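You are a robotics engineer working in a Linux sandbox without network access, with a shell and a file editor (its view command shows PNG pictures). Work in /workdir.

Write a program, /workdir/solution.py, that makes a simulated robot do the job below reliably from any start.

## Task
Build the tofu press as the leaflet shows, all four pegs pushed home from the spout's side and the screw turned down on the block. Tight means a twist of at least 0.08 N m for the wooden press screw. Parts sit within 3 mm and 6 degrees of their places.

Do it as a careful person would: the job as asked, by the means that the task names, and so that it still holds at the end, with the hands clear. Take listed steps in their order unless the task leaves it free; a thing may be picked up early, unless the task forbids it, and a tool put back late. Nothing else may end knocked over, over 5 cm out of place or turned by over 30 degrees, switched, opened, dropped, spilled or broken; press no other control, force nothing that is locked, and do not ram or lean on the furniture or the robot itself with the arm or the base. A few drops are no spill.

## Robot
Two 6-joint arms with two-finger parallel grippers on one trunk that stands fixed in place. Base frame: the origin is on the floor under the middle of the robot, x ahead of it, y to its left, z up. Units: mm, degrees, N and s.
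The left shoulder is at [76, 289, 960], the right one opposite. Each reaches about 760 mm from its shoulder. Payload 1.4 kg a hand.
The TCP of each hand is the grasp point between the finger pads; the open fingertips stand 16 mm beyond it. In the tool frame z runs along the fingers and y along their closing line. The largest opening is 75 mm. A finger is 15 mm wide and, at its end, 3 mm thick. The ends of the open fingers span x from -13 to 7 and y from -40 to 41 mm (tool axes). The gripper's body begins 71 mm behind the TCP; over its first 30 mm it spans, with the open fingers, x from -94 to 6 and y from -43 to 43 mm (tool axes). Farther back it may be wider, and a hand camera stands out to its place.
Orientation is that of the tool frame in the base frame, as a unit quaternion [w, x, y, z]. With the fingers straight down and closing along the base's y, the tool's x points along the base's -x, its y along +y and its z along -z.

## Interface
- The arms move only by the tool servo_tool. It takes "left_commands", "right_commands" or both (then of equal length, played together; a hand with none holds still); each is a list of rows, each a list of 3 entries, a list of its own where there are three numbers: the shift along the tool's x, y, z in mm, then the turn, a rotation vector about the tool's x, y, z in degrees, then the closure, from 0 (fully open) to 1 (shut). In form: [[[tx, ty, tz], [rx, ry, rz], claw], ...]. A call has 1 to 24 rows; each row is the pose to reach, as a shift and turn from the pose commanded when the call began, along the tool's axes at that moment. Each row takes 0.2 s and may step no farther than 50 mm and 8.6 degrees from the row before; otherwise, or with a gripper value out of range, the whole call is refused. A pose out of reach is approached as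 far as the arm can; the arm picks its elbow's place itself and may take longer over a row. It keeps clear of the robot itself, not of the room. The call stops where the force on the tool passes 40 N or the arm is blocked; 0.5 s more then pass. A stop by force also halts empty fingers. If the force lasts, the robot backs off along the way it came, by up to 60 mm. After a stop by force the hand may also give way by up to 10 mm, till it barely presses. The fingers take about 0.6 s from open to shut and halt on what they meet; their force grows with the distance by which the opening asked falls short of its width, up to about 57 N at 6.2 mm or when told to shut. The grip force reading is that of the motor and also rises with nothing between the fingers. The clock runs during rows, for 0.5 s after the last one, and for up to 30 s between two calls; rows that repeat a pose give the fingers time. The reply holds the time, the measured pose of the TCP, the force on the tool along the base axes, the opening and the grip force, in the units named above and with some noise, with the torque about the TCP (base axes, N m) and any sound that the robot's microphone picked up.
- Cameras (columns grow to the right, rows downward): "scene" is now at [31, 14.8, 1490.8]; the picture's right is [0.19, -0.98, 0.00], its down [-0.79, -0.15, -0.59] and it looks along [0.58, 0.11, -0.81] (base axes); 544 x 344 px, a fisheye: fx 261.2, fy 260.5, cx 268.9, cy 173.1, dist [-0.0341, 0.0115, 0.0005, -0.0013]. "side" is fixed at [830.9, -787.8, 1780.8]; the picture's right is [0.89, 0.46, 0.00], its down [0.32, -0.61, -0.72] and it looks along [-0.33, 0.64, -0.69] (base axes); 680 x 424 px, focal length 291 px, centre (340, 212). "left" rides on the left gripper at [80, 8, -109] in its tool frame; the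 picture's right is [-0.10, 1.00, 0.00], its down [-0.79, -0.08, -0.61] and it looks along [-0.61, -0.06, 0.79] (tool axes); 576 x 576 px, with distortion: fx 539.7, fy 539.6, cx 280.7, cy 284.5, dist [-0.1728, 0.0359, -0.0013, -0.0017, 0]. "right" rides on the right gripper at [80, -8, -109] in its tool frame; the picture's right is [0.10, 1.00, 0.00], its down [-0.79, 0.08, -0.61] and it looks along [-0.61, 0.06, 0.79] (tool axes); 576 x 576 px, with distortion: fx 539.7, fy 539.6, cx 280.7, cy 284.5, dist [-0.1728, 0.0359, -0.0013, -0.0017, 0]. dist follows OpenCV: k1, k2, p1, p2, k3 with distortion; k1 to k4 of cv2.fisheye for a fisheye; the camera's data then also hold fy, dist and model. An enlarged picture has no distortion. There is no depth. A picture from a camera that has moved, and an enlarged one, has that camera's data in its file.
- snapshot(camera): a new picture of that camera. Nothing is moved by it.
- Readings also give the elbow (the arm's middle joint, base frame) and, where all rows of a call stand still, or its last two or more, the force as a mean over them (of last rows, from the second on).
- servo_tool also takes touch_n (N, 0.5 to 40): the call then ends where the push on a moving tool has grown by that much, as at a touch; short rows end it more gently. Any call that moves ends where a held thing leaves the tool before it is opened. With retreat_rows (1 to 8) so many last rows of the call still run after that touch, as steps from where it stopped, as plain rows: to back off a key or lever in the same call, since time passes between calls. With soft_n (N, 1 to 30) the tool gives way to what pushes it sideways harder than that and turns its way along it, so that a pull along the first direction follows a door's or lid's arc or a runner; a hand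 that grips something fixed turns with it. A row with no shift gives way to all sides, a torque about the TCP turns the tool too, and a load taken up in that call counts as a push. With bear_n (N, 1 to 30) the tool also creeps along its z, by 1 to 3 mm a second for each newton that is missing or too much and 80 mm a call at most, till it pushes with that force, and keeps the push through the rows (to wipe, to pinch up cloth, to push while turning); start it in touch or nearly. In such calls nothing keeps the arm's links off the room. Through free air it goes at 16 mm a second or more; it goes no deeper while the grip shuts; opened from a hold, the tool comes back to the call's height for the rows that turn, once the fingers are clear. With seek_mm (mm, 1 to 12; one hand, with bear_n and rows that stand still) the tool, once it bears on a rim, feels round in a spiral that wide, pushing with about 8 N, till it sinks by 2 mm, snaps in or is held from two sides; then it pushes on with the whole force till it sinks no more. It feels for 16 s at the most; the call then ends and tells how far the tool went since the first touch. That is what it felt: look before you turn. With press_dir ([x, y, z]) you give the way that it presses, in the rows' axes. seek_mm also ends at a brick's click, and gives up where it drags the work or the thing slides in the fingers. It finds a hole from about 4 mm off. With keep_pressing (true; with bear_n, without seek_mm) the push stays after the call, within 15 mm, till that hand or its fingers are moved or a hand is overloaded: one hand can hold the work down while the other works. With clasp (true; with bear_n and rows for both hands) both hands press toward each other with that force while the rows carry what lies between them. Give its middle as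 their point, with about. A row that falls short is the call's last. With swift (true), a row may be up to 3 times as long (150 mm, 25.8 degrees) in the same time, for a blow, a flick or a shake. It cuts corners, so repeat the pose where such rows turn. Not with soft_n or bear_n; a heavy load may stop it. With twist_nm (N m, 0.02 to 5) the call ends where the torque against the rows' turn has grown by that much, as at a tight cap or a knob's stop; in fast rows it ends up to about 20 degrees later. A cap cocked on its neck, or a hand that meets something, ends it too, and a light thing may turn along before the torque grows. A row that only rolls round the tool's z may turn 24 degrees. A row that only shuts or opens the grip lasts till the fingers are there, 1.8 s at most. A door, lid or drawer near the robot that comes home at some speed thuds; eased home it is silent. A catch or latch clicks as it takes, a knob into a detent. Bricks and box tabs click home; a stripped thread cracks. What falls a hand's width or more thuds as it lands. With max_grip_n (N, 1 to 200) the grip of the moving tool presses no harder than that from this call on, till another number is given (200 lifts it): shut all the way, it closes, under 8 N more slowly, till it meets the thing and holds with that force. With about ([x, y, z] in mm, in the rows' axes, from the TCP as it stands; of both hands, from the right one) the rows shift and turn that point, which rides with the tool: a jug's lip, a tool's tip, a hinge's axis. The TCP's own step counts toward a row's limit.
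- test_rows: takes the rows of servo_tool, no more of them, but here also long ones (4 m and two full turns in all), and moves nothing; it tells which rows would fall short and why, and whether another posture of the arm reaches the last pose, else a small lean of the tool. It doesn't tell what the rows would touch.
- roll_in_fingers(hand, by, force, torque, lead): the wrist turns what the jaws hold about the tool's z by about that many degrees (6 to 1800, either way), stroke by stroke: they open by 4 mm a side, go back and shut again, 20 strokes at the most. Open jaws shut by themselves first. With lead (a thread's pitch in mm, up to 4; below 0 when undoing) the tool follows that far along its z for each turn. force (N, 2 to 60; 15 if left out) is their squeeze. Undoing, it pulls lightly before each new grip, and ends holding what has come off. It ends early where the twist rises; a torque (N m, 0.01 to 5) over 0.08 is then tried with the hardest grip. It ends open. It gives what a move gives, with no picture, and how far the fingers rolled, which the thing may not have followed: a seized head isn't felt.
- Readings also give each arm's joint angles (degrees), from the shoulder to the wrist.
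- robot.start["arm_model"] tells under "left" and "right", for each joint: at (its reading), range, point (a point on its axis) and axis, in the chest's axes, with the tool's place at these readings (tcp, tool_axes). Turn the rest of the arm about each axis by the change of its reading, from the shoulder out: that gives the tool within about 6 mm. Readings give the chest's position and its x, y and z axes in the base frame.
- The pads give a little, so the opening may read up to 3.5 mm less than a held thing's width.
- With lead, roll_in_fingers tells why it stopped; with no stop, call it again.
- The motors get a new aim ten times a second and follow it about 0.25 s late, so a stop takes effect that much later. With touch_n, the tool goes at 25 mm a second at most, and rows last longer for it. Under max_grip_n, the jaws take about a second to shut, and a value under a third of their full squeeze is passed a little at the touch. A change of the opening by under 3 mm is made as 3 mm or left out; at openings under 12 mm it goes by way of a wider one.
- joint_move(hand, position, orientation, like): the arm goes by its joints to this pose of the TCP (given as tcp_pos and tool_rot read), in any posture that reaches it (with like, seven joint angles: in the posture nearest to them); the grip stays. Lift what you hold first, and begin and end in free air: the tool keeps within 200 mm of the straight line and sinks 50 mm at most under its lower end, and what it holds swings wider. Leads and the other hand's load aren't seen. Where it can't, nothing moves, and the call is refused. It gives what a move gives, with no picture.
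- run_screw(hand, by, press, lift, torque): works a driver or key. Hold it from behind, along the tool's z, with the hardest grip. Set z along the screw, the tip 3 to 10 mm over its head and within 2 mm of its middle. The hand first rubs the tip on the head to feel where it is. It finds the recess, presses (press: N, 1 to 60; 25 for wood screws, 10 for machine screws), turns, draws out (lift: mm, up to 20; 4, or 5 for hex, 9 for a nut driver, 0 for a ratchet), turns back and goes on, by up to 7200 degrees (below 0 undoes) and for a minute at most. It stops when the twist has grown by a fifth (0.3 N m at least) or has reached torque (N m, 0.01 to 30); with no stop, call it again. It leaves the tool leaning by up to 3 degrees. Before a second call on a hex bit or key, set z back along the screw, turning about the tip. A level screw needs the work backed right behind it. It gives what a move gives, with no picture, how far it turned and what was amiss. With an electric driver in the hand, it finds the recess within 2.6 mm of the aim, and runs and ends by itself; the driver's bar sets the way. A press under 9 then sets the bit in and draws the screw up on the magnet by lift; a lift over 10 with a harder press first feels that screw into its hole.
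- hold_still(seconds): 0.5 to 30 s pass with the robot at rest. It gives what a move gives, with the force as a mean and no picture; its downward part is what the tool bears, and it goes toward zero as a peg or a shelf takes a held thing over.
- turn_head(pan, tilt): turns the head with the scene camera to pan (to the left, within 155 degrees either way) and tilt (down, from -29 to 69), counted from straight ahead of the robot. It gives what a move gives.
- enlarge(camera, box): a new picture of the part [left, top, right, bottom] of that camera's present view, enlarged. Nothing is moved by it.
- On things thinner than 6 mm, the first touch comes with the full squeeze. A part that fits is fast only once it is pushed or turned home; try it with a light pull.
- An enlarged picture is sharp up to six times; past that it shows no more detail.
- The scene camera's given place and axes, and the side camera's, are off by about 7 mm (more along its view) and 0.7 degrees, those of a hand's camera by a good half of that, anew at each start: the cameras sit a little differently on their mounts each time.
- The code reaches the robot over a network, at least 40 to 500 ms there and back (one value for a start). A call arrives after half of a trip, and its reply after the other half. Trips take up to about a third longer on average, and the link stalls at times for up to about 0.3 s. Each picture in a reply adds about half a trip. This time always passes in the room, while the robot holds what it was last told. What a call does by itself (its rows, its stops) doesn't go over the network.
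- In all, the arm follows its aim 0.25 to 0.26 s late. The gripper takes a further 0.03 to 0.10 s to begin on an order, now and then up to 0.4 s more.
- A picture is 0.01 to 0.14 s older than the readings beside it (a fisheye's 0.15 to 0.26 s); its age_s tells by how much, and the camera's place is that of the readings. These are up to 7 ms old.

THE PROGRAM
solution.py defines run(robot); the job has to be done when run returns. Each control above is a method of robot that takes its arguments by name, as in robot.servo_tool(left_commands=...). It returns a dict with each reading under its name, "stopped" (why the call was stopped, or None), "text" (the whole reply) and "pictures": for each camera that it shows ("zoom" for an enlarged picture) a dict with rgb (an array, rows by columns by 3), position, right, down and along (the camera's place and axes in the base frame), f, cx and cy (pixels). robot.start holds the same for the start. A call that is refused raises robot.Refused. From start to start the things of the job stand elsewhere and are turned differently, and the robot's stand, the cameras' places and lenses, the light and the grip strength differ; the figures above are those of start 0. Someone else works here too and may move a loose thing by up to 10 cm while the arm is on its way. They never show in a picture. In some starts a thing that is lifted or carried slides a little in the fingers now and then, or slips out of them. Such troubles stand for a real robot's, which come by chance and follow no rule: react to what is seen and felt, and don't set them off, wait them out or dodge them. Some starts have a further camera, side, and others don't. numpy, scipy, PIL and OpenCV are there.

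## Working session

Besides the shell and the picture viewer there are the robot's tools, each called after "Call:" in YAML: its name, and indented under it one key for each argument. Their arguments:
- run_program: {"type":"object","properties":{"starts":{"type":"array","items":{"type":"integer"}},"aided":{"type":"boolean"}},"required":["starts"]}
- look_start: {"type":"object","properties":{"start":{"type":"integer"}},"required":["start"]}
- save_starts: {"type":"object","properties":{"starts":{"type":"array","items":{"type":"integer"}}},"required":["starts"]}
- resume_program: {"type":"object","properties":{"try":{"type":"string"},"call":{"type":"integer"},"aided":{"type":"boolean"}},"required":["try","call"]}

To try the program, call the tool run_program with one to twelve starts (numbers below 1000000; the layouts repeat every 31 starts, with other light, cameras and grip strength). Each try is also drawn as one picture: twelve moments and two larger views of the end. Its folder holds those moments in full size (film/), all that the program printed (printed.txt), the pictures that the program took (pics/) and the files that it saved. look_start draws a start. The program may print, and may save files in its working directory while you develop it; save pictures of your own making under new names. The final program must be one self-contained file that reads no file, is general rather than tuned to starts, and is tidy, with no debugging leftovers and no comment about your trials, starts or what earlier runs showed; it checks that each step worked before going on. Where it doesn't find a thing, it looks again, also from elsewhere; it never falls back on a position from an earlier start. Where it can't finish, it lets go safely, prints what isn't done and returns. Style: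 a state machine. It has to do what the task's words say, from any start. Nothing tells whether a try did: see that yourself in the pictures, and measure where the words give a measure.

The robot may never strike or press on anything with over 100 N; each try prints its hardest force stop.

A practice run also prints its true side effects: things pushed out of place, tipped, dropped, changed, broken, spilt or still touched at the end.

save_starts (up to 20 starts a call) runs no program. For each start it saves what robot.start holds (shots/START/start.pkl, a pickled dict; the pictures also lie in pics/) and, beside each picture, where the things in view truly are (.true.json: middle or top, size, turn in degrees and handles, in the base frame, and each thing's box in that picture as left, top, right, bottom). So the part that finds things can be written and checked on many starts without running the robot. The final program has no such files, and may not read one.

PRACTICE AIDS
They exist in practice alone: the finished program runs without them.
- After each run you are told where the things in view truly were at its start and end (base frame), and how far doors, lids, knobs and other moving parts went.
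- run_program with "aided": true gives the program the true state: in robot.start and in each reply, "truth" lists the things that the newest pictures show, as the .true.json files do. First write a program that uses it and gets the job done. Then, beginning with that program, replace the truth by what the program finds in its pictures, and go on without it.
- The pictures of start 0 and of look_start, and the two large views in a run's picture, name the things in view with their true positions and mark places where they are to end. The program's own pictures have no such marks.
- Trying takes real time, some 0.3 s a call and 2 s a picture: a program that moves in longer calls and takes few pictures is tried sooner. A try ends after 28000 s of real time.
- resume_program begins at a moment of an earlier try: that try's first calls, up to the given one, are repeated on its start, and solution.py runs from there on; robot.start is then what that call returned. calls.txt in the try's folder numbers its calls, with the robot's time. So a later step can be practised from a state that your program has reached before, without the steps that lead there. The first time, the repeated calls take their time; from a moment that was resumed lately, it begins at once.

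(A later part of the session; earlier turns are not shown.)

```bash
cd /workdir; cat src/40_arm.py src/50_survey.py
```

```text
# ---------------------------------------------------------------- the arms

def about(axis, degrees):
    """Rotation matrices about one of the axes, for any array of angles."""
    angle = np.radians(degrees)
    R = np.zeros(np.shape(angle) + (3, 3))
    a, b = (axis + 1) % 3, (axis + 2) % 3
    R[..., axis, axis] = 1
    R[..., a, a] = R[..., b, b] = np.cos(angle)
    R[..., b, a], R[..., a, b] = np.sin(angle), -np.sin(angle)
    return R


def frames(p, R):
    T = np.zeros(np.broadcast_shapes(np.shape(p)[:-1], np.shape(R)[:-2]) + (4, 4))
    T[..., :3, :3], T[..., :3, 3], T[..., 3, 3] = R, p, 1
    return T


class Linkage:
    """Kinematics of one arm, from its first joint; all methods but the Jacobian take arrays of postures or poses."""
    LIMITS = np.array([[-148, 173], [-88, 118], [13.76, 175], [-88, 88], [2, 178], [-118, 118]])
    LINKS, SHOULDER, KINK, TCP = vec(264, 252.24, 74), 20.0, 13.76, vec(44, 0, 166.3)

    def __init__(self, side):
        self.side = side

    def points(self, q):
        """Shoulder, elbow, and both wrist joints."""
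        slopes = np.radians(np.cumsum(q[..., 1:4], -1) - vec(0, self.KINK, 0))
        out, up = (np.cumsum(np.insert(self.LINKS * f(slopes), 0, 0, -1), -1) for f in (np.sin, np.cos))
        out, bearing = out + self.SHOULDER, np.radians(self.side * q[..., :1])
        return np.stack([out * np.cos(bearing), out * np.sin(bearing), up], -1)

    def forward(self, q):
        R = (about(2, self.side * q[..., 0]) @ about(1, q[..., 1:4].sum(-1))
             @ about(0, self.side * (q[..., 4] - 90)) @ about(2, self.side * q[..., 5]))
        return frames(self.points(q)[..., 3, :] + R @ self.TCP, R)

    def solve(self, T):
        """Joint angles for tool poses, and the room (degrees, or mm of reach) that they leave."""
        wrist = T[..., :3, 3] - T[..., :3, :3] @ self.TCP
        bearing = np.degrees(np.arctan2(wrist[..., 1], wrist[..., 0]))
        R = about(2, -bearing) @ T[..., :3, :3]
        roll = -np.degrees(np.arcsin(np.clip(R[..., 1, 2], -1, 1)))
        pitch = (np.degrees(np.arctan2(R[..., 0, 2], R[..., 2, 2])) + 30) % 360 - 30
        R = about(0, -roll) @ about(1, -pitch) @ R
        spin = np.degrees(np.arctan2(R[..., 1, 0], R[..., 0, 0]))
        upper, fore, last = self.LINKS
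        out = np.hypot(wrist[..., 0], wrist[..., 1]) - self.SHOULDER - last * np.sin(np.radians(pitch))
        up = wrist[..., 2] - last * np.cos(np.radians(pitch))
        span = np.hypot(out, up)
        bend = np.arccos(np.clip((span ** 2 - upper ** 2 - fore ** 2) / (2 * upper * fore), -1, 1))
        lift = np.degrees(np.arctan2(out, up) - np.arctan2(fore * np.sin(bend), upper + fore * np.cos(bend)))
        elbow = np.degrees(bend) + self.KINK
        q = np.stack([self.side * bearing, lift, elbow, pitch - lift - elbow, 90 + self.side * roll, self.side * spin], -1)
        return q, np.minimum(upper + fore - span, self.room(q) + 99 * (span > upper + fore))

    def room(self, q):
        return np.minimum(q - self.LIMITS[:, 0], self.LIMITS[:, 1] - q).min(-1)

    def jacobian(self, q, origin):
        """Motion (mm, radians) about an origin for a degree of each joint."""
        plane = about(2, self.side * q[0])
        roll = plane @ about(1, q[1:4].sum())[:, 0]
        axes = np.radians([self.side * EZ, plane[:, 1], plane[:, 1], plane[:, 1], self.side * roll,
                           self.side * self.forward(q)[:3, 2]])
        pivots = np.vstack([0 * EZ, self.points(q)[[0, 1, 2, 3, 3]]])
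        return np.vstack([np.cross(axes, origin - pivots).T, axes.T])


class Joints(Node):
    """The tool's frame on an arm; its six uncertain numbers are what the joints' readings are off by."""

    def __init__(self, belief, linkage, stand):
        super().__init__(belief, "joints", np.eye(4), stand)
        self.linkage, self.q, self.offset = linkage, np.zeros(6), np.zeros(6)

    def twist(self, origin):
        stand = self.parent.world()
        return np.kron(np.eye(2), stand[:3, :3]) @ self.linkage.jacobian(self.q + self.offset, carry(inverse(stand), origin))

    def nudge(self, step):
        self.state = self.offset + step

    @property
    def state(self):
        return self.offset

    @state.setter
    def state(self, offset):
        self.offset, self.pose = offset, self.linkage.forward(self.q + offset)


class Trouble(Exception):
    """Something did not go as planned; the state machine takes stock and goes on from there."""


class Arm:
    """An arm with its hand and camera. Poses are true ones; postures are in terms of the readings."""
    FRICTION = vec(0.38, 0.75, 0.55, 0.38, 0.4, 0.36)
    STIFFNESS = vec(1.4, 1.4, 1.4, 0.175, 0.175, 0.175)
    OFFSETS = vec(0.15, 0.7, 0.35, 2.5, 1.4, 2.5)
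    WOBBLE, PLAY = vec(0.7, 0.4, 0.6, 0.08, 0.08, 0.08), 0.11
    OPEN, TRUNK = 75.0, vec(155, 420, 930)
    BULK = np.array([(85, 0, -115, 35), (-90, 0, -85, 20), (-44, 0, -166, 40)] + [(x, s * 55, -70, 15) for x in (-90, 0) for s in BOTH])

    def __init__(self, world, name, side):
        start, belief = world.robot.start, world.belief
        self.world, self.name, self.side = world, name, side
        self.linkage, self.root = Linkage(side), vec(*start["chest position"]) + vec(60, -300 * side, 0)
        self.stand = Node(belief, "stand", frame(self.root, turn((0, -0.6, 0))))
        self.joints = Joints(belief, self.linkage, self.stand)
        self.hand = Node(belief, name, np.eye(4), self.joints)
        self.mount = inverse(self._tool(start)) @ camera_pose(start["pictures"][name])
        self.eye = Node(belief, name, self.mount.copy(), self.hand)
        self.fingers = [Fixture(shape, self.hand) for shape in FINGERS]
        self.limbs = [Fixture(shape, self.stand) for shape in (LIMB, LIMB, WRIST)]
        self.covers = self.fingers + [Fixture(PALM, self.hand), Fixture(CUFF, self.hand)] + self.limbs
        self.stand.loosen([9, 4, 3, 0.35, 0.4, 0.45])
        self.joints.loosen(self.OFFSETS)
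        self.hand.loosen(self.WOBBLE)
        self.eye.loosen([4, 2.5, 4.5, 0.3, 0.3, 0.3])
        self.bias, self.friction = np.zeros(6), self.FRICTION.copy()
        self.claw, self.held, self.load, self.span = 0.0, None, 0.0, 0.0
        self.read(start)
        self.aim = self.q
        self.parking = self.linkage.solve(frame(vec(170, -230 * side, 50), np.diag([-1.0, 1, -1])))[0]

    def _tool(self, reply):
        w, x, y, z = reply[self.name + "_tool_rot"]
        return frame(reply[self.name + "_tcp_pos"], Rotation.from_quat([x, y, z, w]).as_matrix())

    @property
    def q(self):
        return self.joints.q

    @property
    def pose(self):
        return self.hand.world()

    @property
    def parked(self):
        return np.abs(self.q - self.parking).max() < 8

    def read(self, reply):
        self.width = reply[self.name + "_gripper_width"]
        for finger, side in zip(self.fingers, BOTH):
            finger.pose = frame((0, side * self.width / 2, 0))
        self.note(self._tool(reply))

    def note(self, tool):
        """Take in a reading of the tool's pose; a move lets the hand stray anew, mostly by the first joint's play."""
        q = self.linkage.solve(shifted(tool, -self.root))[0]
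        step, self.joints.q = np.abs(q - self.q), q
        self.joints.nudge(0)
        T = self.joints.pose
        swing = np.append(np.radians(np.cross(EZ, T[:3, 3])) @ T[:3, :3], T[2, :3])
        self.hand.fade(np.exp(-0.5 * min(step.max(), 1) - step.max() / 8), np.c_[np.diag(self.WOBBLE), self.PLAY * swing])
        self.joints.loosen(0.015 * np.sqrt(step))
        points = self.linkage.points(self.q)
        for limb, a, b in zip(self.limbs, points, points[1:3]):
            along = unit(b - a)
            across = unit(np.cross(EZ, points[2]))
            limb.pose = frame(a, np.c_[np.cross(across, along), across, along])
        self.limbs[2].pose = inverse(self.stand.pose) @ self.wrist(self.pose)

    def wrist(self, T):
        """Frames of the link that carries the wrist's motors, for tool poses."""
        centre = T[..., :3, 3] - T[..., :3, :3] @ Linkage.TCP
        across = unit(np.cross(EZ, centre - self.stand.pose[:3, 3]))
        axis = unit(np.cross(across, T[..., :3, 2]))
        return frames(centre, np.stack([axis, across, np.cross(axis, across)], -1))

    def solve(self, T):
        """Postures for true tool poses, and the room that they leave."""
        q, room = self.linkage.solve(inverse(self.stand.pose) @ T @ inverse(self.hand.pose))
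        q = q - self.joints.offset
        return q, np.minimum(np.minimum(room, self.linkage.room(q)), self.off_trunk(q))

    def off_trunk(self, q):
        """How far the hand and its camera keep from the robot's trunk."""
        T = self.linkage.forward(q)
        centres = self.BULK[:, :3] @ np.swapaxes(T[..., :3, :3], -1, -2) + T[..., None, :3, 3] + self.root
        excess = np.maximum(np.abs(centres) - self.TRUNK, 0)
        return (np.linalg.norm(excess, axis=-1) - self.BULK[:, 3]).min(-1)

    def forward(self, q):
        return self.stand.pose @ self.linkage.forward(q + self.joints.offset) @ self.hand.pose

    def give(self, q, force, point):
        """By how much the soft joints yield when a point of the tool exerts a force."""
        rows = self.linkage.jacobian(q, carry(self.linkage.forward(q), point))[:3]
        return np.degrees(force @ rows) / 1000 / self.STIFFNESS

    def spaced(self, start, path, shift, rot):
        """The path with points put in, so that no step is longer than this."""
        out = []
        for q in path:
            poses = self.linkage.forward(np.linspace(start, q, 9))
            moved = np.linalg.norm(np.diff(poses[:, :3, 3], axis=0), axis=1).max()
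            spun = np.linalg.norm(turn_of(poses[1:, :3, :3] @ poses[:-1, :3, :3].transpose(0, 2, 1)), axis=1).max()
            count = int(max(8 * moved / shift, 8 * spun / rot, np.abs(q - start).max() / (1.5 * rot)) + 1)
            out += list(np.linspace(start, q, count + 1)[1:])
            start = q
        return out

    def send(self, aims, **options):
        """Play joint aims, with the claw as it is set."""
        aims = self.spaced(self.aim, aims, 46, 8)
        while aims:
            chunk, aims = aims[:24], aims[24:]
            poses = inverse(self.linkage.forward(self.aim)) @ self.linkage.forward(np.array(chunk))
            rows = [[T[:3, 3].tolist(), turn_of(T).tolist(), self.claw] for T in poses]
            reply = self.world.servo(**{self.name + "_commands": rows}, **options)
            if reply["stopped"] or "out of reach" in reply["text"]:
                self.anchor(reply)
                raise Trouble(f"the {self.name} arm was stopped: {reply['stopped'] or 'out of reach'}")
            self.aim = chunk[-1]

    def anchor(self, reply):
        """After a move that was cut short, aim at where the arm is, so that the aim is known again."""
        self.aim = self.q
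        self.read(self.world.robot.joint_move(hand=self.name, position=list(reply[self.name + "_tcp_pos"]),
                                              orientation=list(reply[self.name + "_tool_rot"]),
                                              like=list(reply[self.name + "_joint angles"])))

    def follow(self, path, push=None, free=True, **options):
        """Run through postures, aiming ahead by the joints' friction and by what bears the load.

        A push is a force and the point of the tool that is to exert it; it builds up over the first rows.
        After a move through free air, what the joints missed by is learnt.
        """
        if not len(path):
            return
        aims, way, last = [], np.zeros(6), self.q
        for k, q in enumerate(path):
            moving = np.abs(q - last) > 0.04
            way, last = np.where(moving, np.sign(q - last), way), np.where(moving, q, last)
            aim = q + self.bias
            if self.held:
                aim = aim + self.give(q, self.load * EZ, carry(self.held.pose, self.held.kind.centre))
            lead = self.friction * way
            if push:
                extra = self.give(q, *push) * min((k + 1) / 2, 1)
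                aim, lead = aim + extra, np.where(np.abs(extra) > 0.5, self.friction * np.sign(extra), lead)
            aims.append(aim + lead)
        aims.append(aims[-1] if push else aim)
        self.send(np.clip(aims, self.linkage.LIMITS[:, 0] + vec(1, 1, 5, 1, 1, 1), self.linkage.LIMITS[:, 1] - 1), **options)
        if free:
            missed = np.clip(path[-1] - self.q, -0.8, 0.8)
            self.bias = np.clip(self.bias + 0.35 * missed, -2.5, 2.5)
            self.friction = np.clip(self.friction + 0.08 * missed * way, 0.6 * self.FRICTION, 1.5 * self.FRICTION)

    def glide(self, poses, pace=8.0, **how):
        """Move the tool along straight lines through poses, by about so many mm a row."""
        stations, last = [], self.pose
        for T in poses:
            shift, rot = gap(last, T)
            count = int(max(length(shift), 1.5 * length(rot)) / pace + 1)
            stations += [between(last, T, (k + 1) / count) for k in range(count)]
            last = T
        path, room = self.solve(np.array(stations))
        if how.get("free", True) and room[len(room) // 2:].min() < -3:
            raise Trouble(f"the {self.name} arm does not reach")
        self.follow(path, **how)

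    def settle(self, T, within, tries=4, points=None):
        """Correct until the tool, or some points that ride with it, are this near to a pose."""
        points = vec(0, 0, 10)[None] if points is None else points
        for k in range(tries + 1):
            if (np.abs(carry(T, points) - carry(self.pose, points)) < within).all():
                return True
            if k < tries:
                self.glide([T], 4)
        return False

    def jaws(self, opening, force=200):
        """Set the fingers' opening; at zero they shut on what is between them."""
        self.claw = float(np.clip(1 - opening / self.OPEN, 0, 1))
        self.send([self.aim], max_grip_n=force)

    def ease(self):
        """Stop pushing: aim at where the arm is."""
        self.send([self.q + self.bias] * 2)


# ---------------------------------------------------------------- finding things on the table

class Survey:
    """The head's pictures, joined into a plan view of the table, in which parts are searched by colour and outline."""
    NEAR, FAR, HALF = 170, 790, 760
    HUES = {"pale": (53, 90), "honey": (52, 68), "brown": (30, 51), "red": (2, 32)}

    def __init__(self, world, tiles):
        self.world = world
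        at, down = np.array(tiles[0]["position"], float), np.c_[-EY, -EX, -EZ]
        f = at[2] - world.table.pose[2, 3]
        view = dict(f=f, cx=self.HALF - at[1], cy=self.FAR - at[0])
        size = (2 * self.HALF, self.FAR - self.NEAR)
        total, weights = 0, 0
        for tile in tiles:
            warp = self._lens(view) @ down.T @ camera_pose(tile)[:3, :3] @ np.linalg.inv(self._lens(tile))
            rows, columns = (np.minimum(np.arange(n), np.arange(n)[::-1]) / n for n in tile["rgb"].shape[:2])
            weight = (np.minimum.outer(rows, columns) * tile["f"] / 500).astype(np.float32) ** 4
            weight = cv2.warpPerspective(weight, warp, size)[..., None]
            total, weights = total + weight * cv2.warpPerspective(tile["rgb"], warp, size), weights + weight
        eye = world.plan_eye
        eye.pose = inverse(camera_pose(tiles[0])) @ frame(at, down)
        self.picture = Picture(dict(view, rgb=total / (weights + 1e-12)), eye)
        self._colours()

    @staticmethod
    def _lens(data):
        return np.array([[data["f"], 0, data["cx"] - 0.5], [0, data["f"], data["cy"] - 0.5], [0, 0, 1]])

    def _colours(self):
        """Maps of how well each spot has each of the kit's tints, judged against the bare table."""
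        small = cv2.resize(self.picture.rgb, None, fx=1 / 3, fy=1 / 3, interpolation=cv2.INTER_AREA) + 4
        hue = np.log(small[..., :2] / small[..., 1:])
        middle = (slice(40, -50), slice(60, -60))
        grey = (np.abs(hue[middle]).max(2) < 0.15) & (small[middle][..., 1] > np.median(small[middle][..., 1]))
        hue -= np.median(hue[middle][grey], 0)
        light = small[..., 1] / np.median(small[middle][grey][:, 1])
        self.bare = cv2.erode(np.uint8((np.linalg.norm(hue, axis=2) < 0.045) & (light > 0.6) & (light < 1.15)), np.ones((3, 3)))
        _, labels, stats, _ = cv2.connectedComponentsWithStats(self.bare)
        patches = np.isin(labels, 1 + np.flatnonzero(stats[1:, 4] > 0.15 * stats[1:, 4].max()))
        self.top = cv2.fillConvexPoly(np.zeros_like(self.bare), cv2.convexHull(cv2.findNonZero(np.uint8(patches))), 1)
        angle, strength = np.degrees(np.arctan2(hue[..., 1], hue[..., 0])), np.linalg.norm(hue, axis=2)
        wood = np.clip((strength - 0.1) / 0.08, 0, 1) * (0.35 + 0.65 * self.top)
        self.tints = {name: wood * np.clip(1 + np.minimum(angle - lo, hi - angle) / 5, 0, 1)
                      for name, (lo, hi) in self.HUES.items()}
        self.tints["red"] = np.maximum(self.tints["red"], (light < 0.4) * (angle < 45) * (hue[..., 0] > 0.08) * self.top)
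        self.tints["green"] = np.clip((hue[..., 1] - hue[..., 0] - 0.04) / 0.05, 0, 1) * (hue[..., 0] < 0.02)

    def ground(self, cells, height=0.0):
        """Points at a height over the table that cells (column, row) of the shrunk maps show."""
        picture, eye = self.picture, self.picture.eye.world()
        rays = np.c_[(3 * cells + 1 - picture.centre) / picture.f, np.ones(len(cells))] @ eye[:3, :3].T
        return eye[:3, 3] + rays * (self.world.table.pose[2, 3] + height - eye[2, 3]) / rays[:, 2:]

    def front(self):
        """Slope and offset of the table's front edge, as x against y."""
        columns = np.flatnonzero(self.top.any(0))
        columns = columns[len(columns) // 4:-len(columns) // 4]
        edge = self.ground(np.c_[columns, len(self.top) - self.top[::-1, columns].argmax(0)])
        return np.polyfit(edge[:, 1], edge[:, 0], 1)

    def outline(self):
        """The corners of the table's top, as far as it is in view."""
        return self.ground(cv2.convexHull(cv2.findNonZero(self.top))[:, 0])[:, :2].astype(np.float32)

    def _area(self, body):
        mask = np.zeros(self.top.shape, np.uint8)
        for lo, hi in body.shape.hull:
            corners = carry(body.world(), np.array(list(itertools.product(*zip(lo - 1.5, hi + 1.5)))))
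            cells = np.round((self.picture.project(corners)[0] - 1) / 3).astype(np.int32)
            cv2.fillConvexPoly(mask, cv2.convexHull(cells), 1)
        return mask

    def _unexplained(self, part):
        """The map of a part's tint, faded where known things account for it."""
        tint = self.tints[part.shape.tint]
        for body in self.world.known() + [self.world.leaflet]:
            if body.shape.tint != "green" and part not in body.chain():
                tint = tint * (1 - self._area(body) * {"paper": 1, "honey": 0.8}.get(body.shape.tint, 0.6))
        return tint.astype(np.float32)

    def _spots(self, part, tint):
        """Where a part's middle may be: on a grid, near its tint and over the table."""
        _, width, size = np.sort(part.shape.hi - part.shape.lo) / 3
        near, around = (cv2.blur(tint * self.top, (int(span),) * 2) for span in (min(width, 60), size))
        cells = np.argwhere((near > 0.22) & (around * size > 0.2 * width))[:, ::-1]
        cells = cells[(cells % (1 if width < 10 else 2) == 0).all(1)]
        return cells[cells[:, 0] > self.top.shape[1] / 2] if part.name == "right tray" else (
            cells[cells[:, 0] < self.top.shape[1] / 2] if part.name == "left tray" else cells)

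    def _matches(self, part, tint, R, spots):
        """How well the part, resting in this attitude, fits the picture at each of some spots near each other."""
        T = part.kind.resting(R, spots.mean(0))
        rows = part.shape.outline(carry(inverse(T), self.picture.eye.world()[:3, 3]))
        rows = rows[::len(rows) // 150 + 1]
        outward = rows[:, 6:9] + rows[:, 9:12]
        seen = ~part.shape.hides(carry(inverse(T), self.picture.eye.world()[:3, 3]), rows[:, :3] + 0.25 * outward)
        rows, outward = rows[seen], outward[seen]
        pixel, depth = self.picture.project(carry(T, rows[:, :3]))
        along, out = (self.picture.project(carry(T, rows[:, :3] + 0.1 * v))[0] - pixel for v in (rows[:, 3:6], outward))
        normal = unit(np.c_[-along[:, 1], along[:, 0]])
        normal *= np.sign((normal * out).sum(1, keepdims=True))
        layer = np.round(np.arctan2(normal[:, 1], normal[:, 0]) * 8 / np.pi).astype(int) % 8
        slides = self.picture.project(spots)[0] - self.picture.project(spots.mean(0))[0]
        cells = np.float32((pixel + slides[:, None] * (depth.max() / depth)[:, None] + 0.5) / 3)
        maps, score = self.picture.oriented(), 0
        for image, step, weight, plane in ((maps, 0, 1.2, layer), (tint, -1, 0.7, 0), (tint, 1.6, -0.35 * rows[:, 12], 0)):
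            x, y = np.moveaxis((cells + np.float32(step * normal)).astype(np.int32), -1, 0)
            flat = (plane * tint.shape[0] + np.clip(y, 0, tint.shape[0] - 1)) * tint.shape[1] + np.clip(x, 0, tint.shape[1] - 1)
            score = score + (image.ravel()[flat] * weight).mean(1)
        return score

    def _guesses(self, part, tint, attitudes, count, propped):
        cells, found = self._spots(part, tint), []
        patch = (cells // (70, 110)) @ (1, 100)
        for group in (cells[patch == key] for key in np.unique(patch)):
            for R in attitudes:
                spots = self.ground(group, np.ptp(part.shape.corners @ R[2]) / 2 + 5 + 6 * propped)
                spots[:, 2] = self.world.level(spots, part) + 6 * propped
                scores = self._matches(part, tint, R, spots)
                found += [(scores[k], R, spots[k]) for k in np.argsort(-scores)[:6]]
        found.sort(key=lambda entry: -entry[0])
        guesses = []
        for _, R, spot in found[:300]:
            T = part.kind.resting(R, spot)
            twins = np.array([carry(T @ twin, part.shape.corners) for twin in part.kind.turns])
            if (all(np.abs(carry(other, part.shape.corners) - twins).max((1, 2)).min() > 14 for other in guesses)
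                    and self.world.overlap(part, T) < 5 + 20 * propped):
                guesses.append(T)
                if len(guesses) == count:
                    break
        return guesses

    def worth(self, part, others):
        """How well the picture bears out a part where it is believed to be, from 0 to 1."""
        marks = Marks(self.picture, [part], others)
        if len(marks.point) < 8:
            return 0.0
        offsets, likely = self.picture.edges_near(marks, 4)
        edges = (likely * np.exp(-0.5 * (offsets / 1.3) ** 2)).max(1)
        inside = (marks.pixel - 3 * marks.normal - 1) / 3
        tint = sample(self.tints[part.shape.tint].astype(np.float32), inside[:, :1], inside[:, 1:])[:, 0]
        return float((edges * (0.15 + 0.85 * tint)).sum() / (len(edges) + 4))

    def _settle(self, part, guess, others, rough, propped=False):
        """Fit a part to the picture from a guess; one that is propped up may be anywhere along the line of sight."""
        if propped:
            part.put(guess, np.zeros(6), self.world.table)
            part.shake([3, 3, 3, 7, 7, 7])
            part.loosen(14 * np.append(unit(self.picture.eye.world()[:3, 3] - part.middle), 0 * EZ)[:, None])
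        else:
            self.world.lay(part, guess, 4, 5)
        fit = Fit(self.world.belief, self.picture, [part], others)
        if rough:
            fit.search([part], 2.0)
        fit.refine([5, 3.5] * rough + [2.2, 1.5, 1.5])
        fit.keep()

    def polish(self, tray):
        """A tray's rim has several edges side by side: try it a little to each side and keep the best fit."""
        belief, others, tried = self.world.belief, [body for body in self.world.known() if body is not tray], []
        before = belief.save()
        for x, y in itertools.product((0, -3.5, 3.5, -7, 7), repeat=2):
            self._settle(tray, shifted(tray.world(), (x, y, 0)), others, False)
            tried.append((self.worth(tray, others), belief.save()))
            belief.restore(before)
        belief.restore(max(tried, key=lambda entry: entry[0])[1])

    def _tried(self, part, attitudes, count, propped=False):
        """Some likely poses, each with its worth and with how much of the part's tint, less bare table, it covers."""
        belief, others, tried = self.world.belief, self.world.known(), []
        before, tint = belief.save(), self._unexplained(part)
        for guess in self._guesses(part, tint, attitudes, count, propped):
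            self._settle(part, guess, others, True, propped)
            worth = (self.worth(part, others) - 0.07 * propped) * (self.world.overlap(part, part.world()) < 4 + 4 * propped)
            tried.append((worth, max((self._area(part) * (tint - 2.5 * self.bare)).sum(), 1), part.world(), propped))
            belief.restore(before)
        return tried

    def find(self, part, fallen):
        """Look for a part as it usually lies, in any steady attitude, and propped up if it may have fallen."""
        kind = part.kind
        usual = [R for R in kind.attitudes if R[2] @ kind.attitudes[0][2] > 0.9]
        tried = self._tried(part, usual, 4)
        if max([0] + [entry[0] for entry in tried]) < 0.66 and len(usual) < len(kind.attitudes):
            tried += self._tried(part, kind.attitudes, 10)
        if fallen and max([0] + [entry[0] for entry in tried]) < 0.72:
            tried += self._tried(part, kind.leanings, 14, True)
        worth, _, pose, propped = max(tried, key=lambda entry: entry[0] * entry[1] ** 0.4, default=(0, 0, None, False))
        if worth > (0.15 if part in self.world.trays else 0.36):
            self._settle(part, pose, self.world.known(), False, propped)
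            part.known = True
```

```bash
cd /workdir; cat src/55_world.py src/80_machine.py
```

```text
# ---------------------------------------------------------------- the robot's picture of the room

class Part(Node):
    """One thing of the kit. It rests on the table, rides in a hand or sits in the press, as its parent tells."""

    def __init__(self, belief, kind, table):
        super().__init__(belief, kind.name, np.eye(4), table, kind.shape)
        self.kind, self.known, self.step, self.twin = kind, False, None, np.eye(4)
        self.grudges, self.origin = 0.0, None

    @property
    def middle(self):
        return carry(self.world(), self.kind.centre)

    @property
    def carried(self):
        return self.parent.name in ("left", "right")

    @property
    def least(self):
        """The score from which a picture bears the part out; dark and glossy wood shows its edges poorly."""
        return {"red": 0.26, "green": 0.36}.get(self.shape.tint, 0.4)

    @property
    def slack(self):
        """How far the part may have strayed without anything having been felt."""
        if self.carried:
            return [4, 0.1, 4, 0.5, 7, 0.5]
        tilt = 0.1 if self.name == "base" else 3
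        return [2.0] * 6 if self.step else [4, 4, tilt / 6, tilt, tilt, 1.5 + tilt]

    def shake(self, doubt):
        """Add doubt, with turns about the part's middle, or about the pinch that holds it."""
        self.loosen(doubt, np.zeros(3) if self.carried else carry(self.pose, self.kind.centre))


class World:
    COUNTS = {"long board": 2, "end board": 2, "upright": 2, "peg": 4}
    SEEN, SURE = 0.36, 0.52

    def __init__(self, robot):
        self.robot, self.belief = robot, Belief()
        self.table = Node(self.belief, "table", frame((0, 0, 740)))
        self.table.loosen([0, 0, 12, 0, 0, 0])
        self.head = Node(self.belief, "head", np.eye(4))
        self.plan_eye = Node(self.belief, "plan", np.eye(4), self.head)
        self.parts = [Part(self.belief, kind, self.table) for kind in KINDS for _ in range(self.COUNTS.get(kind.name, 1))]
        self.trays, self.base = self.parts[:2], self.parts[2]
        self.leaflet = Fixture(leaflet_room(0), self.table, frame((Survey.FAR, 0, 0)))
        self.arms = [Arm(self, "left", -1), Arm(self, "right", 1)]
        self.edge, self.top, self.changed = vec(0, 0), None, False
        self.sizes = {name: data["rgb"].shape[1::-1] for name, data in robot.start["pictures"].items()}
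        self.lens = {key: robot.start["pictures"]["scene"][key] for key in ("f", "cx", "cy", "dist")}
        self.rng = np.random.default_rng(0)

    def servo(self, **arguments):
        reply = self.robot.servo_tool(**arguments)
        for arm in self.arms:
            arm.read(reply)
        return reply

    def known(self):
        return [part for part in self.parts if part.known]

    def obstacles(self, part=None):
        return [body for body in self.known() if body is not part and not body.carried] + [self.leaflet]

    def holder(self, step):
        """The part that sits in a step's place, if any."""
        return next((part for part in self.parts if part.step is step), None)

    def seat(self, step, base=None):
        """Where a step's part belongs, given where the parts that take it truly sit."""
        place, hosts = step.place, [(self.holder(other), other, point) for other, point in step.hosts]
        if hosts and all(part for part, _, _ in hosts):
            ideal = np.array([point for _, _, point in hosts])
            real = np.array([carry(part.pose @ inverse(part.twin) @ inverse(other.place), point) for part, other, point in hosts])
            yaw = (heading(real[-1] - real[0]) - heading(ideal[-1] - ideal[0]) + 180) % 360 - 180
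            place = shifted(turned(place, yaw * EZ), (real - ideal).mean(0) * (1 - np.abs(step.way)))
        return (self.base.world() if base is None else base) @ place

    def left(self, part):
        """How far a part that has entered its place is from home."""
        return -(inverse(self.seat(part.step)) @ part.world())[:3, 3] @ part.step.way

    def astray(self, part):
        """Whether a fitted part is clearly off its place; a peg or the screw may still be on its way in."""
        off, way = inverse(self.seat(part.step)) @ part.world() @ inverse(part.twin), part.step.way
        shifts = carry(off, part.kind.probes) - part.kind.probes
        proud = np.abs(shifts @ way).max() * (part.name not in ("peg", "screw"))
        return max(proud, length(shifts.mean(0) * (1 - np.abs(way)))) > 4.2 or way @ off[:3, :3] @ way < np.cos(np.radians(8))

    def headroom(self):
        """How far the screw's tip is over the block."""
        return (self.holder(STEPS[-1]).pose - self.holder(BLOCK_STEP).pose)[2, 3] - BLOCK.hi[2]

    def loose(self, part, known):
        """Take it that a part is neither held nor fitted."""
        part.put(part.world(), np.ones(6), self.table)
        part.known, part.step = known, None

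    def level(self, spots, part=None):
        """Height of what a thing would rest on at some spots: the table, a tray or the base's plate."""
        heights = np.full(len(spots), self.table.pose[2, 3])
        for body, half, top in [(tray, tray.shape.hi[:2], 7) for tray in self.trays] + [(self.base, (85, 155), 26 + FEET)]:
            if body.known and body is not part and part not in self.parts[:3]:
                heights += top * (np.abs(carry(inverse(body.world()), spots)[:, :2]) < half).all(1)
        return heights

    def lay(self, part, pose, shift, rot):
        """Take it that a part rests about here, on whatever lies under its middle. Off its rail, a peg's tip sinks."""
        spot = carry(pose, part.kind.centre)
        corners = self.level(carry(pose, part.shape.corners), part)
        spot[2] = self.level(spot[None], part)[0]
        up = np.abs(pose[2, :3]).argmax()
        R = turn(np.degrees(np.cross(pose[:3, up] * np.sign(pose[2, up]), EZ))) @ pose[:3, :3]
        loose = 1 if np.ptp(corners) < 1 and part.name not in ("peg", "screw") else 8 if np.ptp(corners) < 1 else 25
        pose = part.kind.resting(R, spot)
        if part.name == "peg" and up:
            shank = carry(inverse(self.trays[0].world()) @ pose, np.outer((30, 40, 50, 60), EX))[:, :2]
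            if not ((shank > RAIL[0, :2] - 5) & (shank < RAIL[1, :2] + 5)).all(1).any():
                pose = turned(pose, PEG_DROOP * np.cross(EZ, pose[:3, 0]), carry(pose, 20 * EX))
        part.put(pose, [shift, shift, 0.1 * loose, 0.12 * loose, 0.12 * loose, rot], self.table,
                 carry(inverse(self.table.pose) @ pose, part.kind.centre))

    def overlap(self, part, pose):
        """How deep a part in this pose would reach into the other parts."""
        balls = carry(pose, part.kind.balls[:, :3])[None], part.kind.balls[:, 3]
        bodies = [body for body in self.known() if part not in body.chain() and body not in self.trays]
        return -self.clearance(*balls, bodies)[0] * (part not in self.trays)

    def clearance(self, centres, radii, bodies, enough=20.0):
        """For each of some sets of balls, its distance from the nearest of the bodies."""
        points = centres.reshape(-1, 3)
        radii = np.broadcast_to(radii, centres.shape[:2]).ravel()
        best = np.full(len(points), enough)
        lo, hi = points.min(0) - radii.max() - enough, points.max(0) + radii.max() + enough
        for body in bodies:
            T = body.world()
            corners = carry(T, body.shape.corners)
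            if (corners.min(0) < hi).all() and (corners.max(0) > lo).all():
                local = carry(inverse(T), points)
                near = np.flatnonzero(np.maximum(body.shape.lo - local, local - body.shape.hi).max(1) < radii + enough)
                best[near] = np.minimum(best[near], body.shape.distance(local[near]) - radii[near])
        return best.reshape(len(centres), -1).min(1)

    def study(self, tiles):
        """Check the known parts against the head's pictures, and search them for the others."""
        survey = Survey(self, tiles)
        for last in (False, True):
            for part in [self.base] + self.trays + self.parts[3:]:
                if part.known and part.parent is self.table:
                    worth = survey.worth(part, [body for body in self.known() if body is not part])
                    part.known = worth > {"green": 0.35, "red": 0.5}.get(part.shape.tint, 0.65)
                if not part.known:
                    survey.find(part, last and self.top is not None and part not in self.parts[:3])
                if part is self.trays[1] and self.top is None:
                    rear = np.mean([tray.pose[0, 3] for tray in self.trays]) + 178
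                    self.leaflet = Fixture(leaflet_room(rear - self.base.pose[0, 3]), self.table, frame(self.base.pose[:3, 3]))
        for tray in self.trays:
            survey.polish(tray)
        fit = Fit(self.belief, survey.picture, self.known())
        fit.refine([2.5, 1.5])
        fit.keep()
        self.edge, self.top, self.changed = survey.front(), survey.outline(), False

    def aim_head(self):
        self.robot.turn_head(pan=0, tilt=52)
        self.head.put(camera_pose(self.robot.snapshot(camera="scene")["pictures"]["scene"]), [7, 7, 9, 0.7, 0.7, 0.7])

    def head_picture(self, point, half):
        """A part of the head's view about a point, reaching so many of its pixels to each side."""
        local, lens = carry(inverse(self.head.pose), point), self.lens
        angle = np.arctan2(length(local[:2]), local[2])
        pixel = vec(lens["cx"], lens["cy"]) + lens["f"] * angle * (1 + lens["dist"][0] * angle ** 2) * unit(local[:2])
        x, y = np.clip(pixel, half, vec(*self.sizes["scene"]) - half).astype(int).tolist()
        return self.robot.enlarge(camera="scene", box=[x - half, y - half, x + half, y + half])["pictures"]["zoom"]

    def survey(self):
        self.study([self.head_picture(vec(440, y, self.table.pose[2, 3]), 74) for y in (-480, -160, 160, 480)])

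    def picture(self, arm, focus):
        if arm is None:
            return Picture(self.head_picture(focus, 45), self.head)
        data = self.robot.enlarge(camera=arm.name, box=[0, 0, *self.sizes[arm.name]])["pictures"]["zoom"]
        arm.note(camera_pose(data) @ inverse(arm.mount))
        return Picture(data, arm.eye)

    def _fitted(self, picture, bodies, covers, watch, tries):
        """The best of some fits of the belief to a picture; the belief is left in that fit's state.

        If watched parts or the base still fit poorly after the usual tries, two more allow for their having strayed.
        """
        singles = [part for part in self.known() if part in bodies and (part in watch or part.carried)]
        before, best, suspects = self.belief.save(), (-1, None, None), []
        for attempt in range(tries + 2):
            self.belief.restore(before)
            wide = attempt >= tries
            for part in suspects * wide:
                part.shake(part.slack)
            fit = Fit(self.belief, picture, bodies, covers)
            if 1 < attempt != tries:
                fit.jump(self.rng)
            if attempt != 1:
                for group in [[body for body in bodies if body not in singles]] + [[part] for part in singles]:
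                    fit.search(group)
            fit.refine([12, 8, 5, 3.5, 2.2, 1.5] if attempt > 1 or fit.spread > 25 else [6, 4, 2.5, 1.5])
            if fit.merit(singles) - 0.06 * wide > best[0]:
                best = fit.merit(singles) - 0.06 * wide, fit, self.belief.save()
                suspects = [part for part, score in fit.scores().items() if score < self.SURE and part in [*watch, self.base]]
            if not suspects and (best[0] > 0.58 or attempt >= tries - 1):
                break
        self.belief.restore(best[2])
        return best[1]

    def look(self, arm=None, focus=None, watch=(), fingers=False, tries=3):
        """Take a picture with a hand or the head and learn from it. Watched parts may have shifted a little.

        Returns, for each body that should show, how well the picture bears it out.
        """
        picture = self.picture(arm, focus)
        covers = [cover for other in self.arms for cover in other.covers if other is not arm or cover in arm.covers[:3]]
        if fingers:
            fit = self._fitted(picture, arm.fingers, [], [], tries)
            if fit.total() > 0.4:
                fit.keep()
        bodies, before = self.known(), self.belief.save()
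        fit = self._fitted(picture, bodies, covers, watch, tries)
        scores = fit.scores()
        doubtful = [body for body in scores if scores[body] < body.least]
        self.changed |= any(arm and body in self.parts[2:] and body.parent is self.table and fit.count[body] > 40
                            and scores[body] < 0.6 * body.least for body in doubtful)
        if doubtful:
            self.belief.restore(before)
            fit = self._fitted(picture, [body for body in bodies if body not in doubtful], covers + doubtful, watch, 2)
        if fit.total() > 0.42:
            fit.keep()
            return scores
        self.belief.restore(before)
        return dict.fromkeys(scores, 0.0)

    def inspect(self):
        """Look at the press with the head. The latest parts count as loose again if they are not in their places."""
        fitted = [part for part in map(self.holder, STEPS) if part]
        latest = [part for part in fitted if part.kind is fitted[-1].kind]
        pegs = [part for part in fitted if part.name == "peg"]
        for part in fitted:
            part.shake([1.5 if part in pegs else 0.4, 0.4, 0.1 if part.name in ("block", "screw") else 0.6, 0.4, 0.4, 0.4])
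        views = [self.look(None, carry(self.base.world(), vec(0, y, 90)), watch=latest + pegs) for y in (-70, 70)]
        for part in latest:
            score = max((view[part] for view in views if part in view), default=self.SURE)
            if score < 0.7 * self.SEEN or score > self.SEEN and self.astray(part):
                self.loose(part, score > self.SEEN)

    def suppose(self, part, step, least):
        """Try whether a part that is missing has found a step's place by itself."""
        screw = part.name == "screw"
        for yaw, left in itertools.product(range(0, 180, 30), (0, -8)) if screw else [(0, short) for short in step.shorts]:
            part.put(turned(self.seat(step) @ step.pose(left), yaw * EZ), 1 + 2 * np.append(np.abs(step.way), 4 * screw * EZ), self.base)
            part.known, part.step, part.twin = True, step, np.eye(4)
            score = self.look(None, part.middle, watch=[part]).get(part, 0)
            if score > least and not self.astray(part):
                return
            self.loose(part, score > self.SURE)
            if part.known:
                return


# ---------------------------------------------------------------- the state machine

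class Job:
    """Each state is a method that does its part and names the next state. Any trouble leads to recover."""
    MOST_TROUBLES, MOST_STATES = 16, 400

    def __init__(self, robot):
        self.world = World(robot)
        self.hands = Hands(self.world)
        self.planner = self.hands.planner
        self.state, self.move, self.step = "start", None, None
        self.states = self.troubles = self.fumbles = self.pushes = self.strokes = 0
        self.tight, self.unsure = False, []

    def run(self):
        while self.state:
            self.advance()
        self.report()

    def advance(self):
        self.states += 1
        try:
            self.state = getattr(self, self.state)()
        except (Trouble, self.world.robot.Refused, ValueError, IndexError, cv2.error) as trouble:
            print(f"{self.state}: {trouble}")
            if self.state in ("fetch", "fit", "lay_down", "tighten") and isinstance(self.move, Move):
                self.planner.resent(self.move)
            self.troubles += 1
            self.state = "recover" if self.troubles < self.MOST_TROUBLES + 5 else None

    def report(self):
        missing = [f"{step.kind.name} not fitted" for step in STEPS if not self.world.holder(step)]
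        missing += ["peg not home"] * len(self.proud(3)) + ["screw not tight"] * (not self.tight)
        print("Not done: " + ", ".join(missing) if missing else "The press is built and its screw is tight.")

    def proud(self, by):
        return [part for part in self.world.parts if part.name == "peg" and part.step and self.world.left(part) > by]

    def start(self):
        for arm in self.world.arms:
            self.hands.park(arm)
        self.world.aim_head()
        self.world.survey()
        return "calibrate"

    def calibrate(self):
        """Learn how each camera sits on its hand and how the joints are off, by looking at the fingers and the kit."""
        world = self.world
        x, y, z = world.base.middle
        for arm in world.arms:
            for out, yaw, tilt, opening in ((60, 0, 0, 75), (40, 45, 15, 25), (-110, -35, 25, 50)):
                R = turn(yaw * arm.side * EZ) @ turn(-tilt * EY) @ DOWN
                self.hands.go(arm, frame((min(x - 170, 400), y - arm.side * (170 + out), z + 150), R), opening)
                world.look(arm, fingers=True, tries=8)
        return "choose"

    def choose(self):
        """Plan the next move: push a peg home, bring the base to its berth, or take the leaflet's next step."""
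        world, planner = self.world, self.planner
        self.move, self.fumbles = None, 0
        if self.troubles >= self.MOST_TROUBLES or self.states > self.MOST_STATES:
            return "finish"
        if world.changed:
            return "recover"
        if self.unsure or self.proud(min((2.1 if self.tight else 3.5 if self.strokes else 1.3) + 0.2 * self.pushes, 2.8 + (not self.tight))):
            return "push_home"
        self.pushes = 0
        if self.tight:
            return "finish"
        if not world.base.known:
            raise Trouble("the base is not found")
        berth = planner.berth()
        if berth is not None:
            for part in planner.blockers(berth)[:1]:
                step = next(step for step in STEPS if step.kind is part.kind and not world.holder(step))
                self.move, self.step = planner.toward([part], step, berth)
                return self.chosen(part)
            self.move, self.step = planner.haul(berth), None
            if self.move:
                return "fetch"
        step = next((step for step in STEPS if not world.holder(step)), None)
        if step is None:
            return "tighten"
        parts = [part for part in world.known() if part.kind is step.kind and part.parent is world.table]
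        if not parts:
            self.step = step
            return "search"
        self.move, self.step = planner.toward(parts, step)
        return self.chosen(min(parts, key=lambda part: part.middle[0]))

    def chosen(self, part):
        if self.move:
            return "fetch"
        self.move = self.planner.hook(part)
        if self.move is None:
            self.planner.daring, part.known = min(self.planner.daring + 1, 3), False
            raise Trouble(f"the {part.name} is out of reach")
        return "rake"

    def search(self):
        """The next step's part is not found on the table: it may have fallen into its place."""
        part = next(part for part in self.world.parts if part.kind is self.step.kind and not part.known)
        for arm in self.world.arms:
            self.hands.park(arm)
        self.world.suppose(part, self.step, self.world.SEEN + 0.08)
        if not part.known:
            raise Trouble(f"no {part.name} is found")
        return "choose"

    def rake(self):
        self.hands.rake(*self.move)
        return "choose"

    def fetch(self):
        if not self.hands.take(self.move):
            return "choose"
        if self.move.part is self.world.base:
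            return "drag"
        self.hands.lift(self.move.arm)
        return "fit" if self.step else "lay_down"

    def drag(self):
        self.hands.drag(self.move)
        return "choose"

    def lay_down(self):
        self.hands.lay_down(self.move)
        return "choose"

    def fit(self):
        Fitting(self.hands, self.move, self.step).run()
        self.planner.daring = 0
        return "inspect" if self.world.astray(self.move.part) or self.step is STEPS[-1] else "choose"

    def push_home(self):
        peg = self.unsure.pop() if self.unsure else max(self.proud(0), key=self.world.left)
        self.pushes += 1
        self.hands.push_home(peg)
        if self.pushes > 5 and peg in self.proud(2.8):
            raise Trouble("the peg does not go home")
        return "inspect" if self.tight and not self.unsure else "choose"

    def tighten(self):
        """One stroke of the screw. Turning works the beam's pegs out a little, so they get another push at the end."""
        world = self.world
        self.move = self.planner.stroke(world.holder(STEPS[-1]))
        self.strokes += 1
        if self.hands.take(self.move) and self.hands.twist(self.move):
            if world.headroom() > 4:
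                raise Trouble("the screw sticks over the block")
            self.tight, self.unsure = True, [world.holder(step) for step in STEPS[-3:-1]]
        return "inspect" if self.tight or self.strokes % 4 == 0 else "choose"

    def inspect(self):
        for arm in self.world.arms:
            self.hands.park(arm)
        self.world.inspect()
        return "choose"

    def recover(self):
        """Lay down what a hand still holds, get the hands clear and take stock."""
        world, lost = self.world, None
        for arm in world.arms:
            if arm.held and (arm.width < arm.span - 2.5 or self.fumbles > 1):
                lost = arm.held
                world.loose(lost, False)
            elif arm.held:
                return "put_down"
            self.hands.clear(arm)
        if lost and self.step and length((lost.middle - world.seat(self.step)[:3, 3])[:2]) < 60:
            world.suppose(lost, self.step, world.SURE)
        world.survey()
        return "inspect"

    def put_down(self):
        """Lay a part down at a free place, or else where it came from."""
        self.fumbles += 1
        self.move = (self.fumbles < 2 and self.planner.aside(self.move)) or self.move._replace(end=self.move.part.origin)
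        self.hands.lay_down(self.move)
        return "recover"

    def finish(self):
        for arm in self.world.arms:
            self.hands.clear(arm)


def run(robot):
    Job(robot).run()
```

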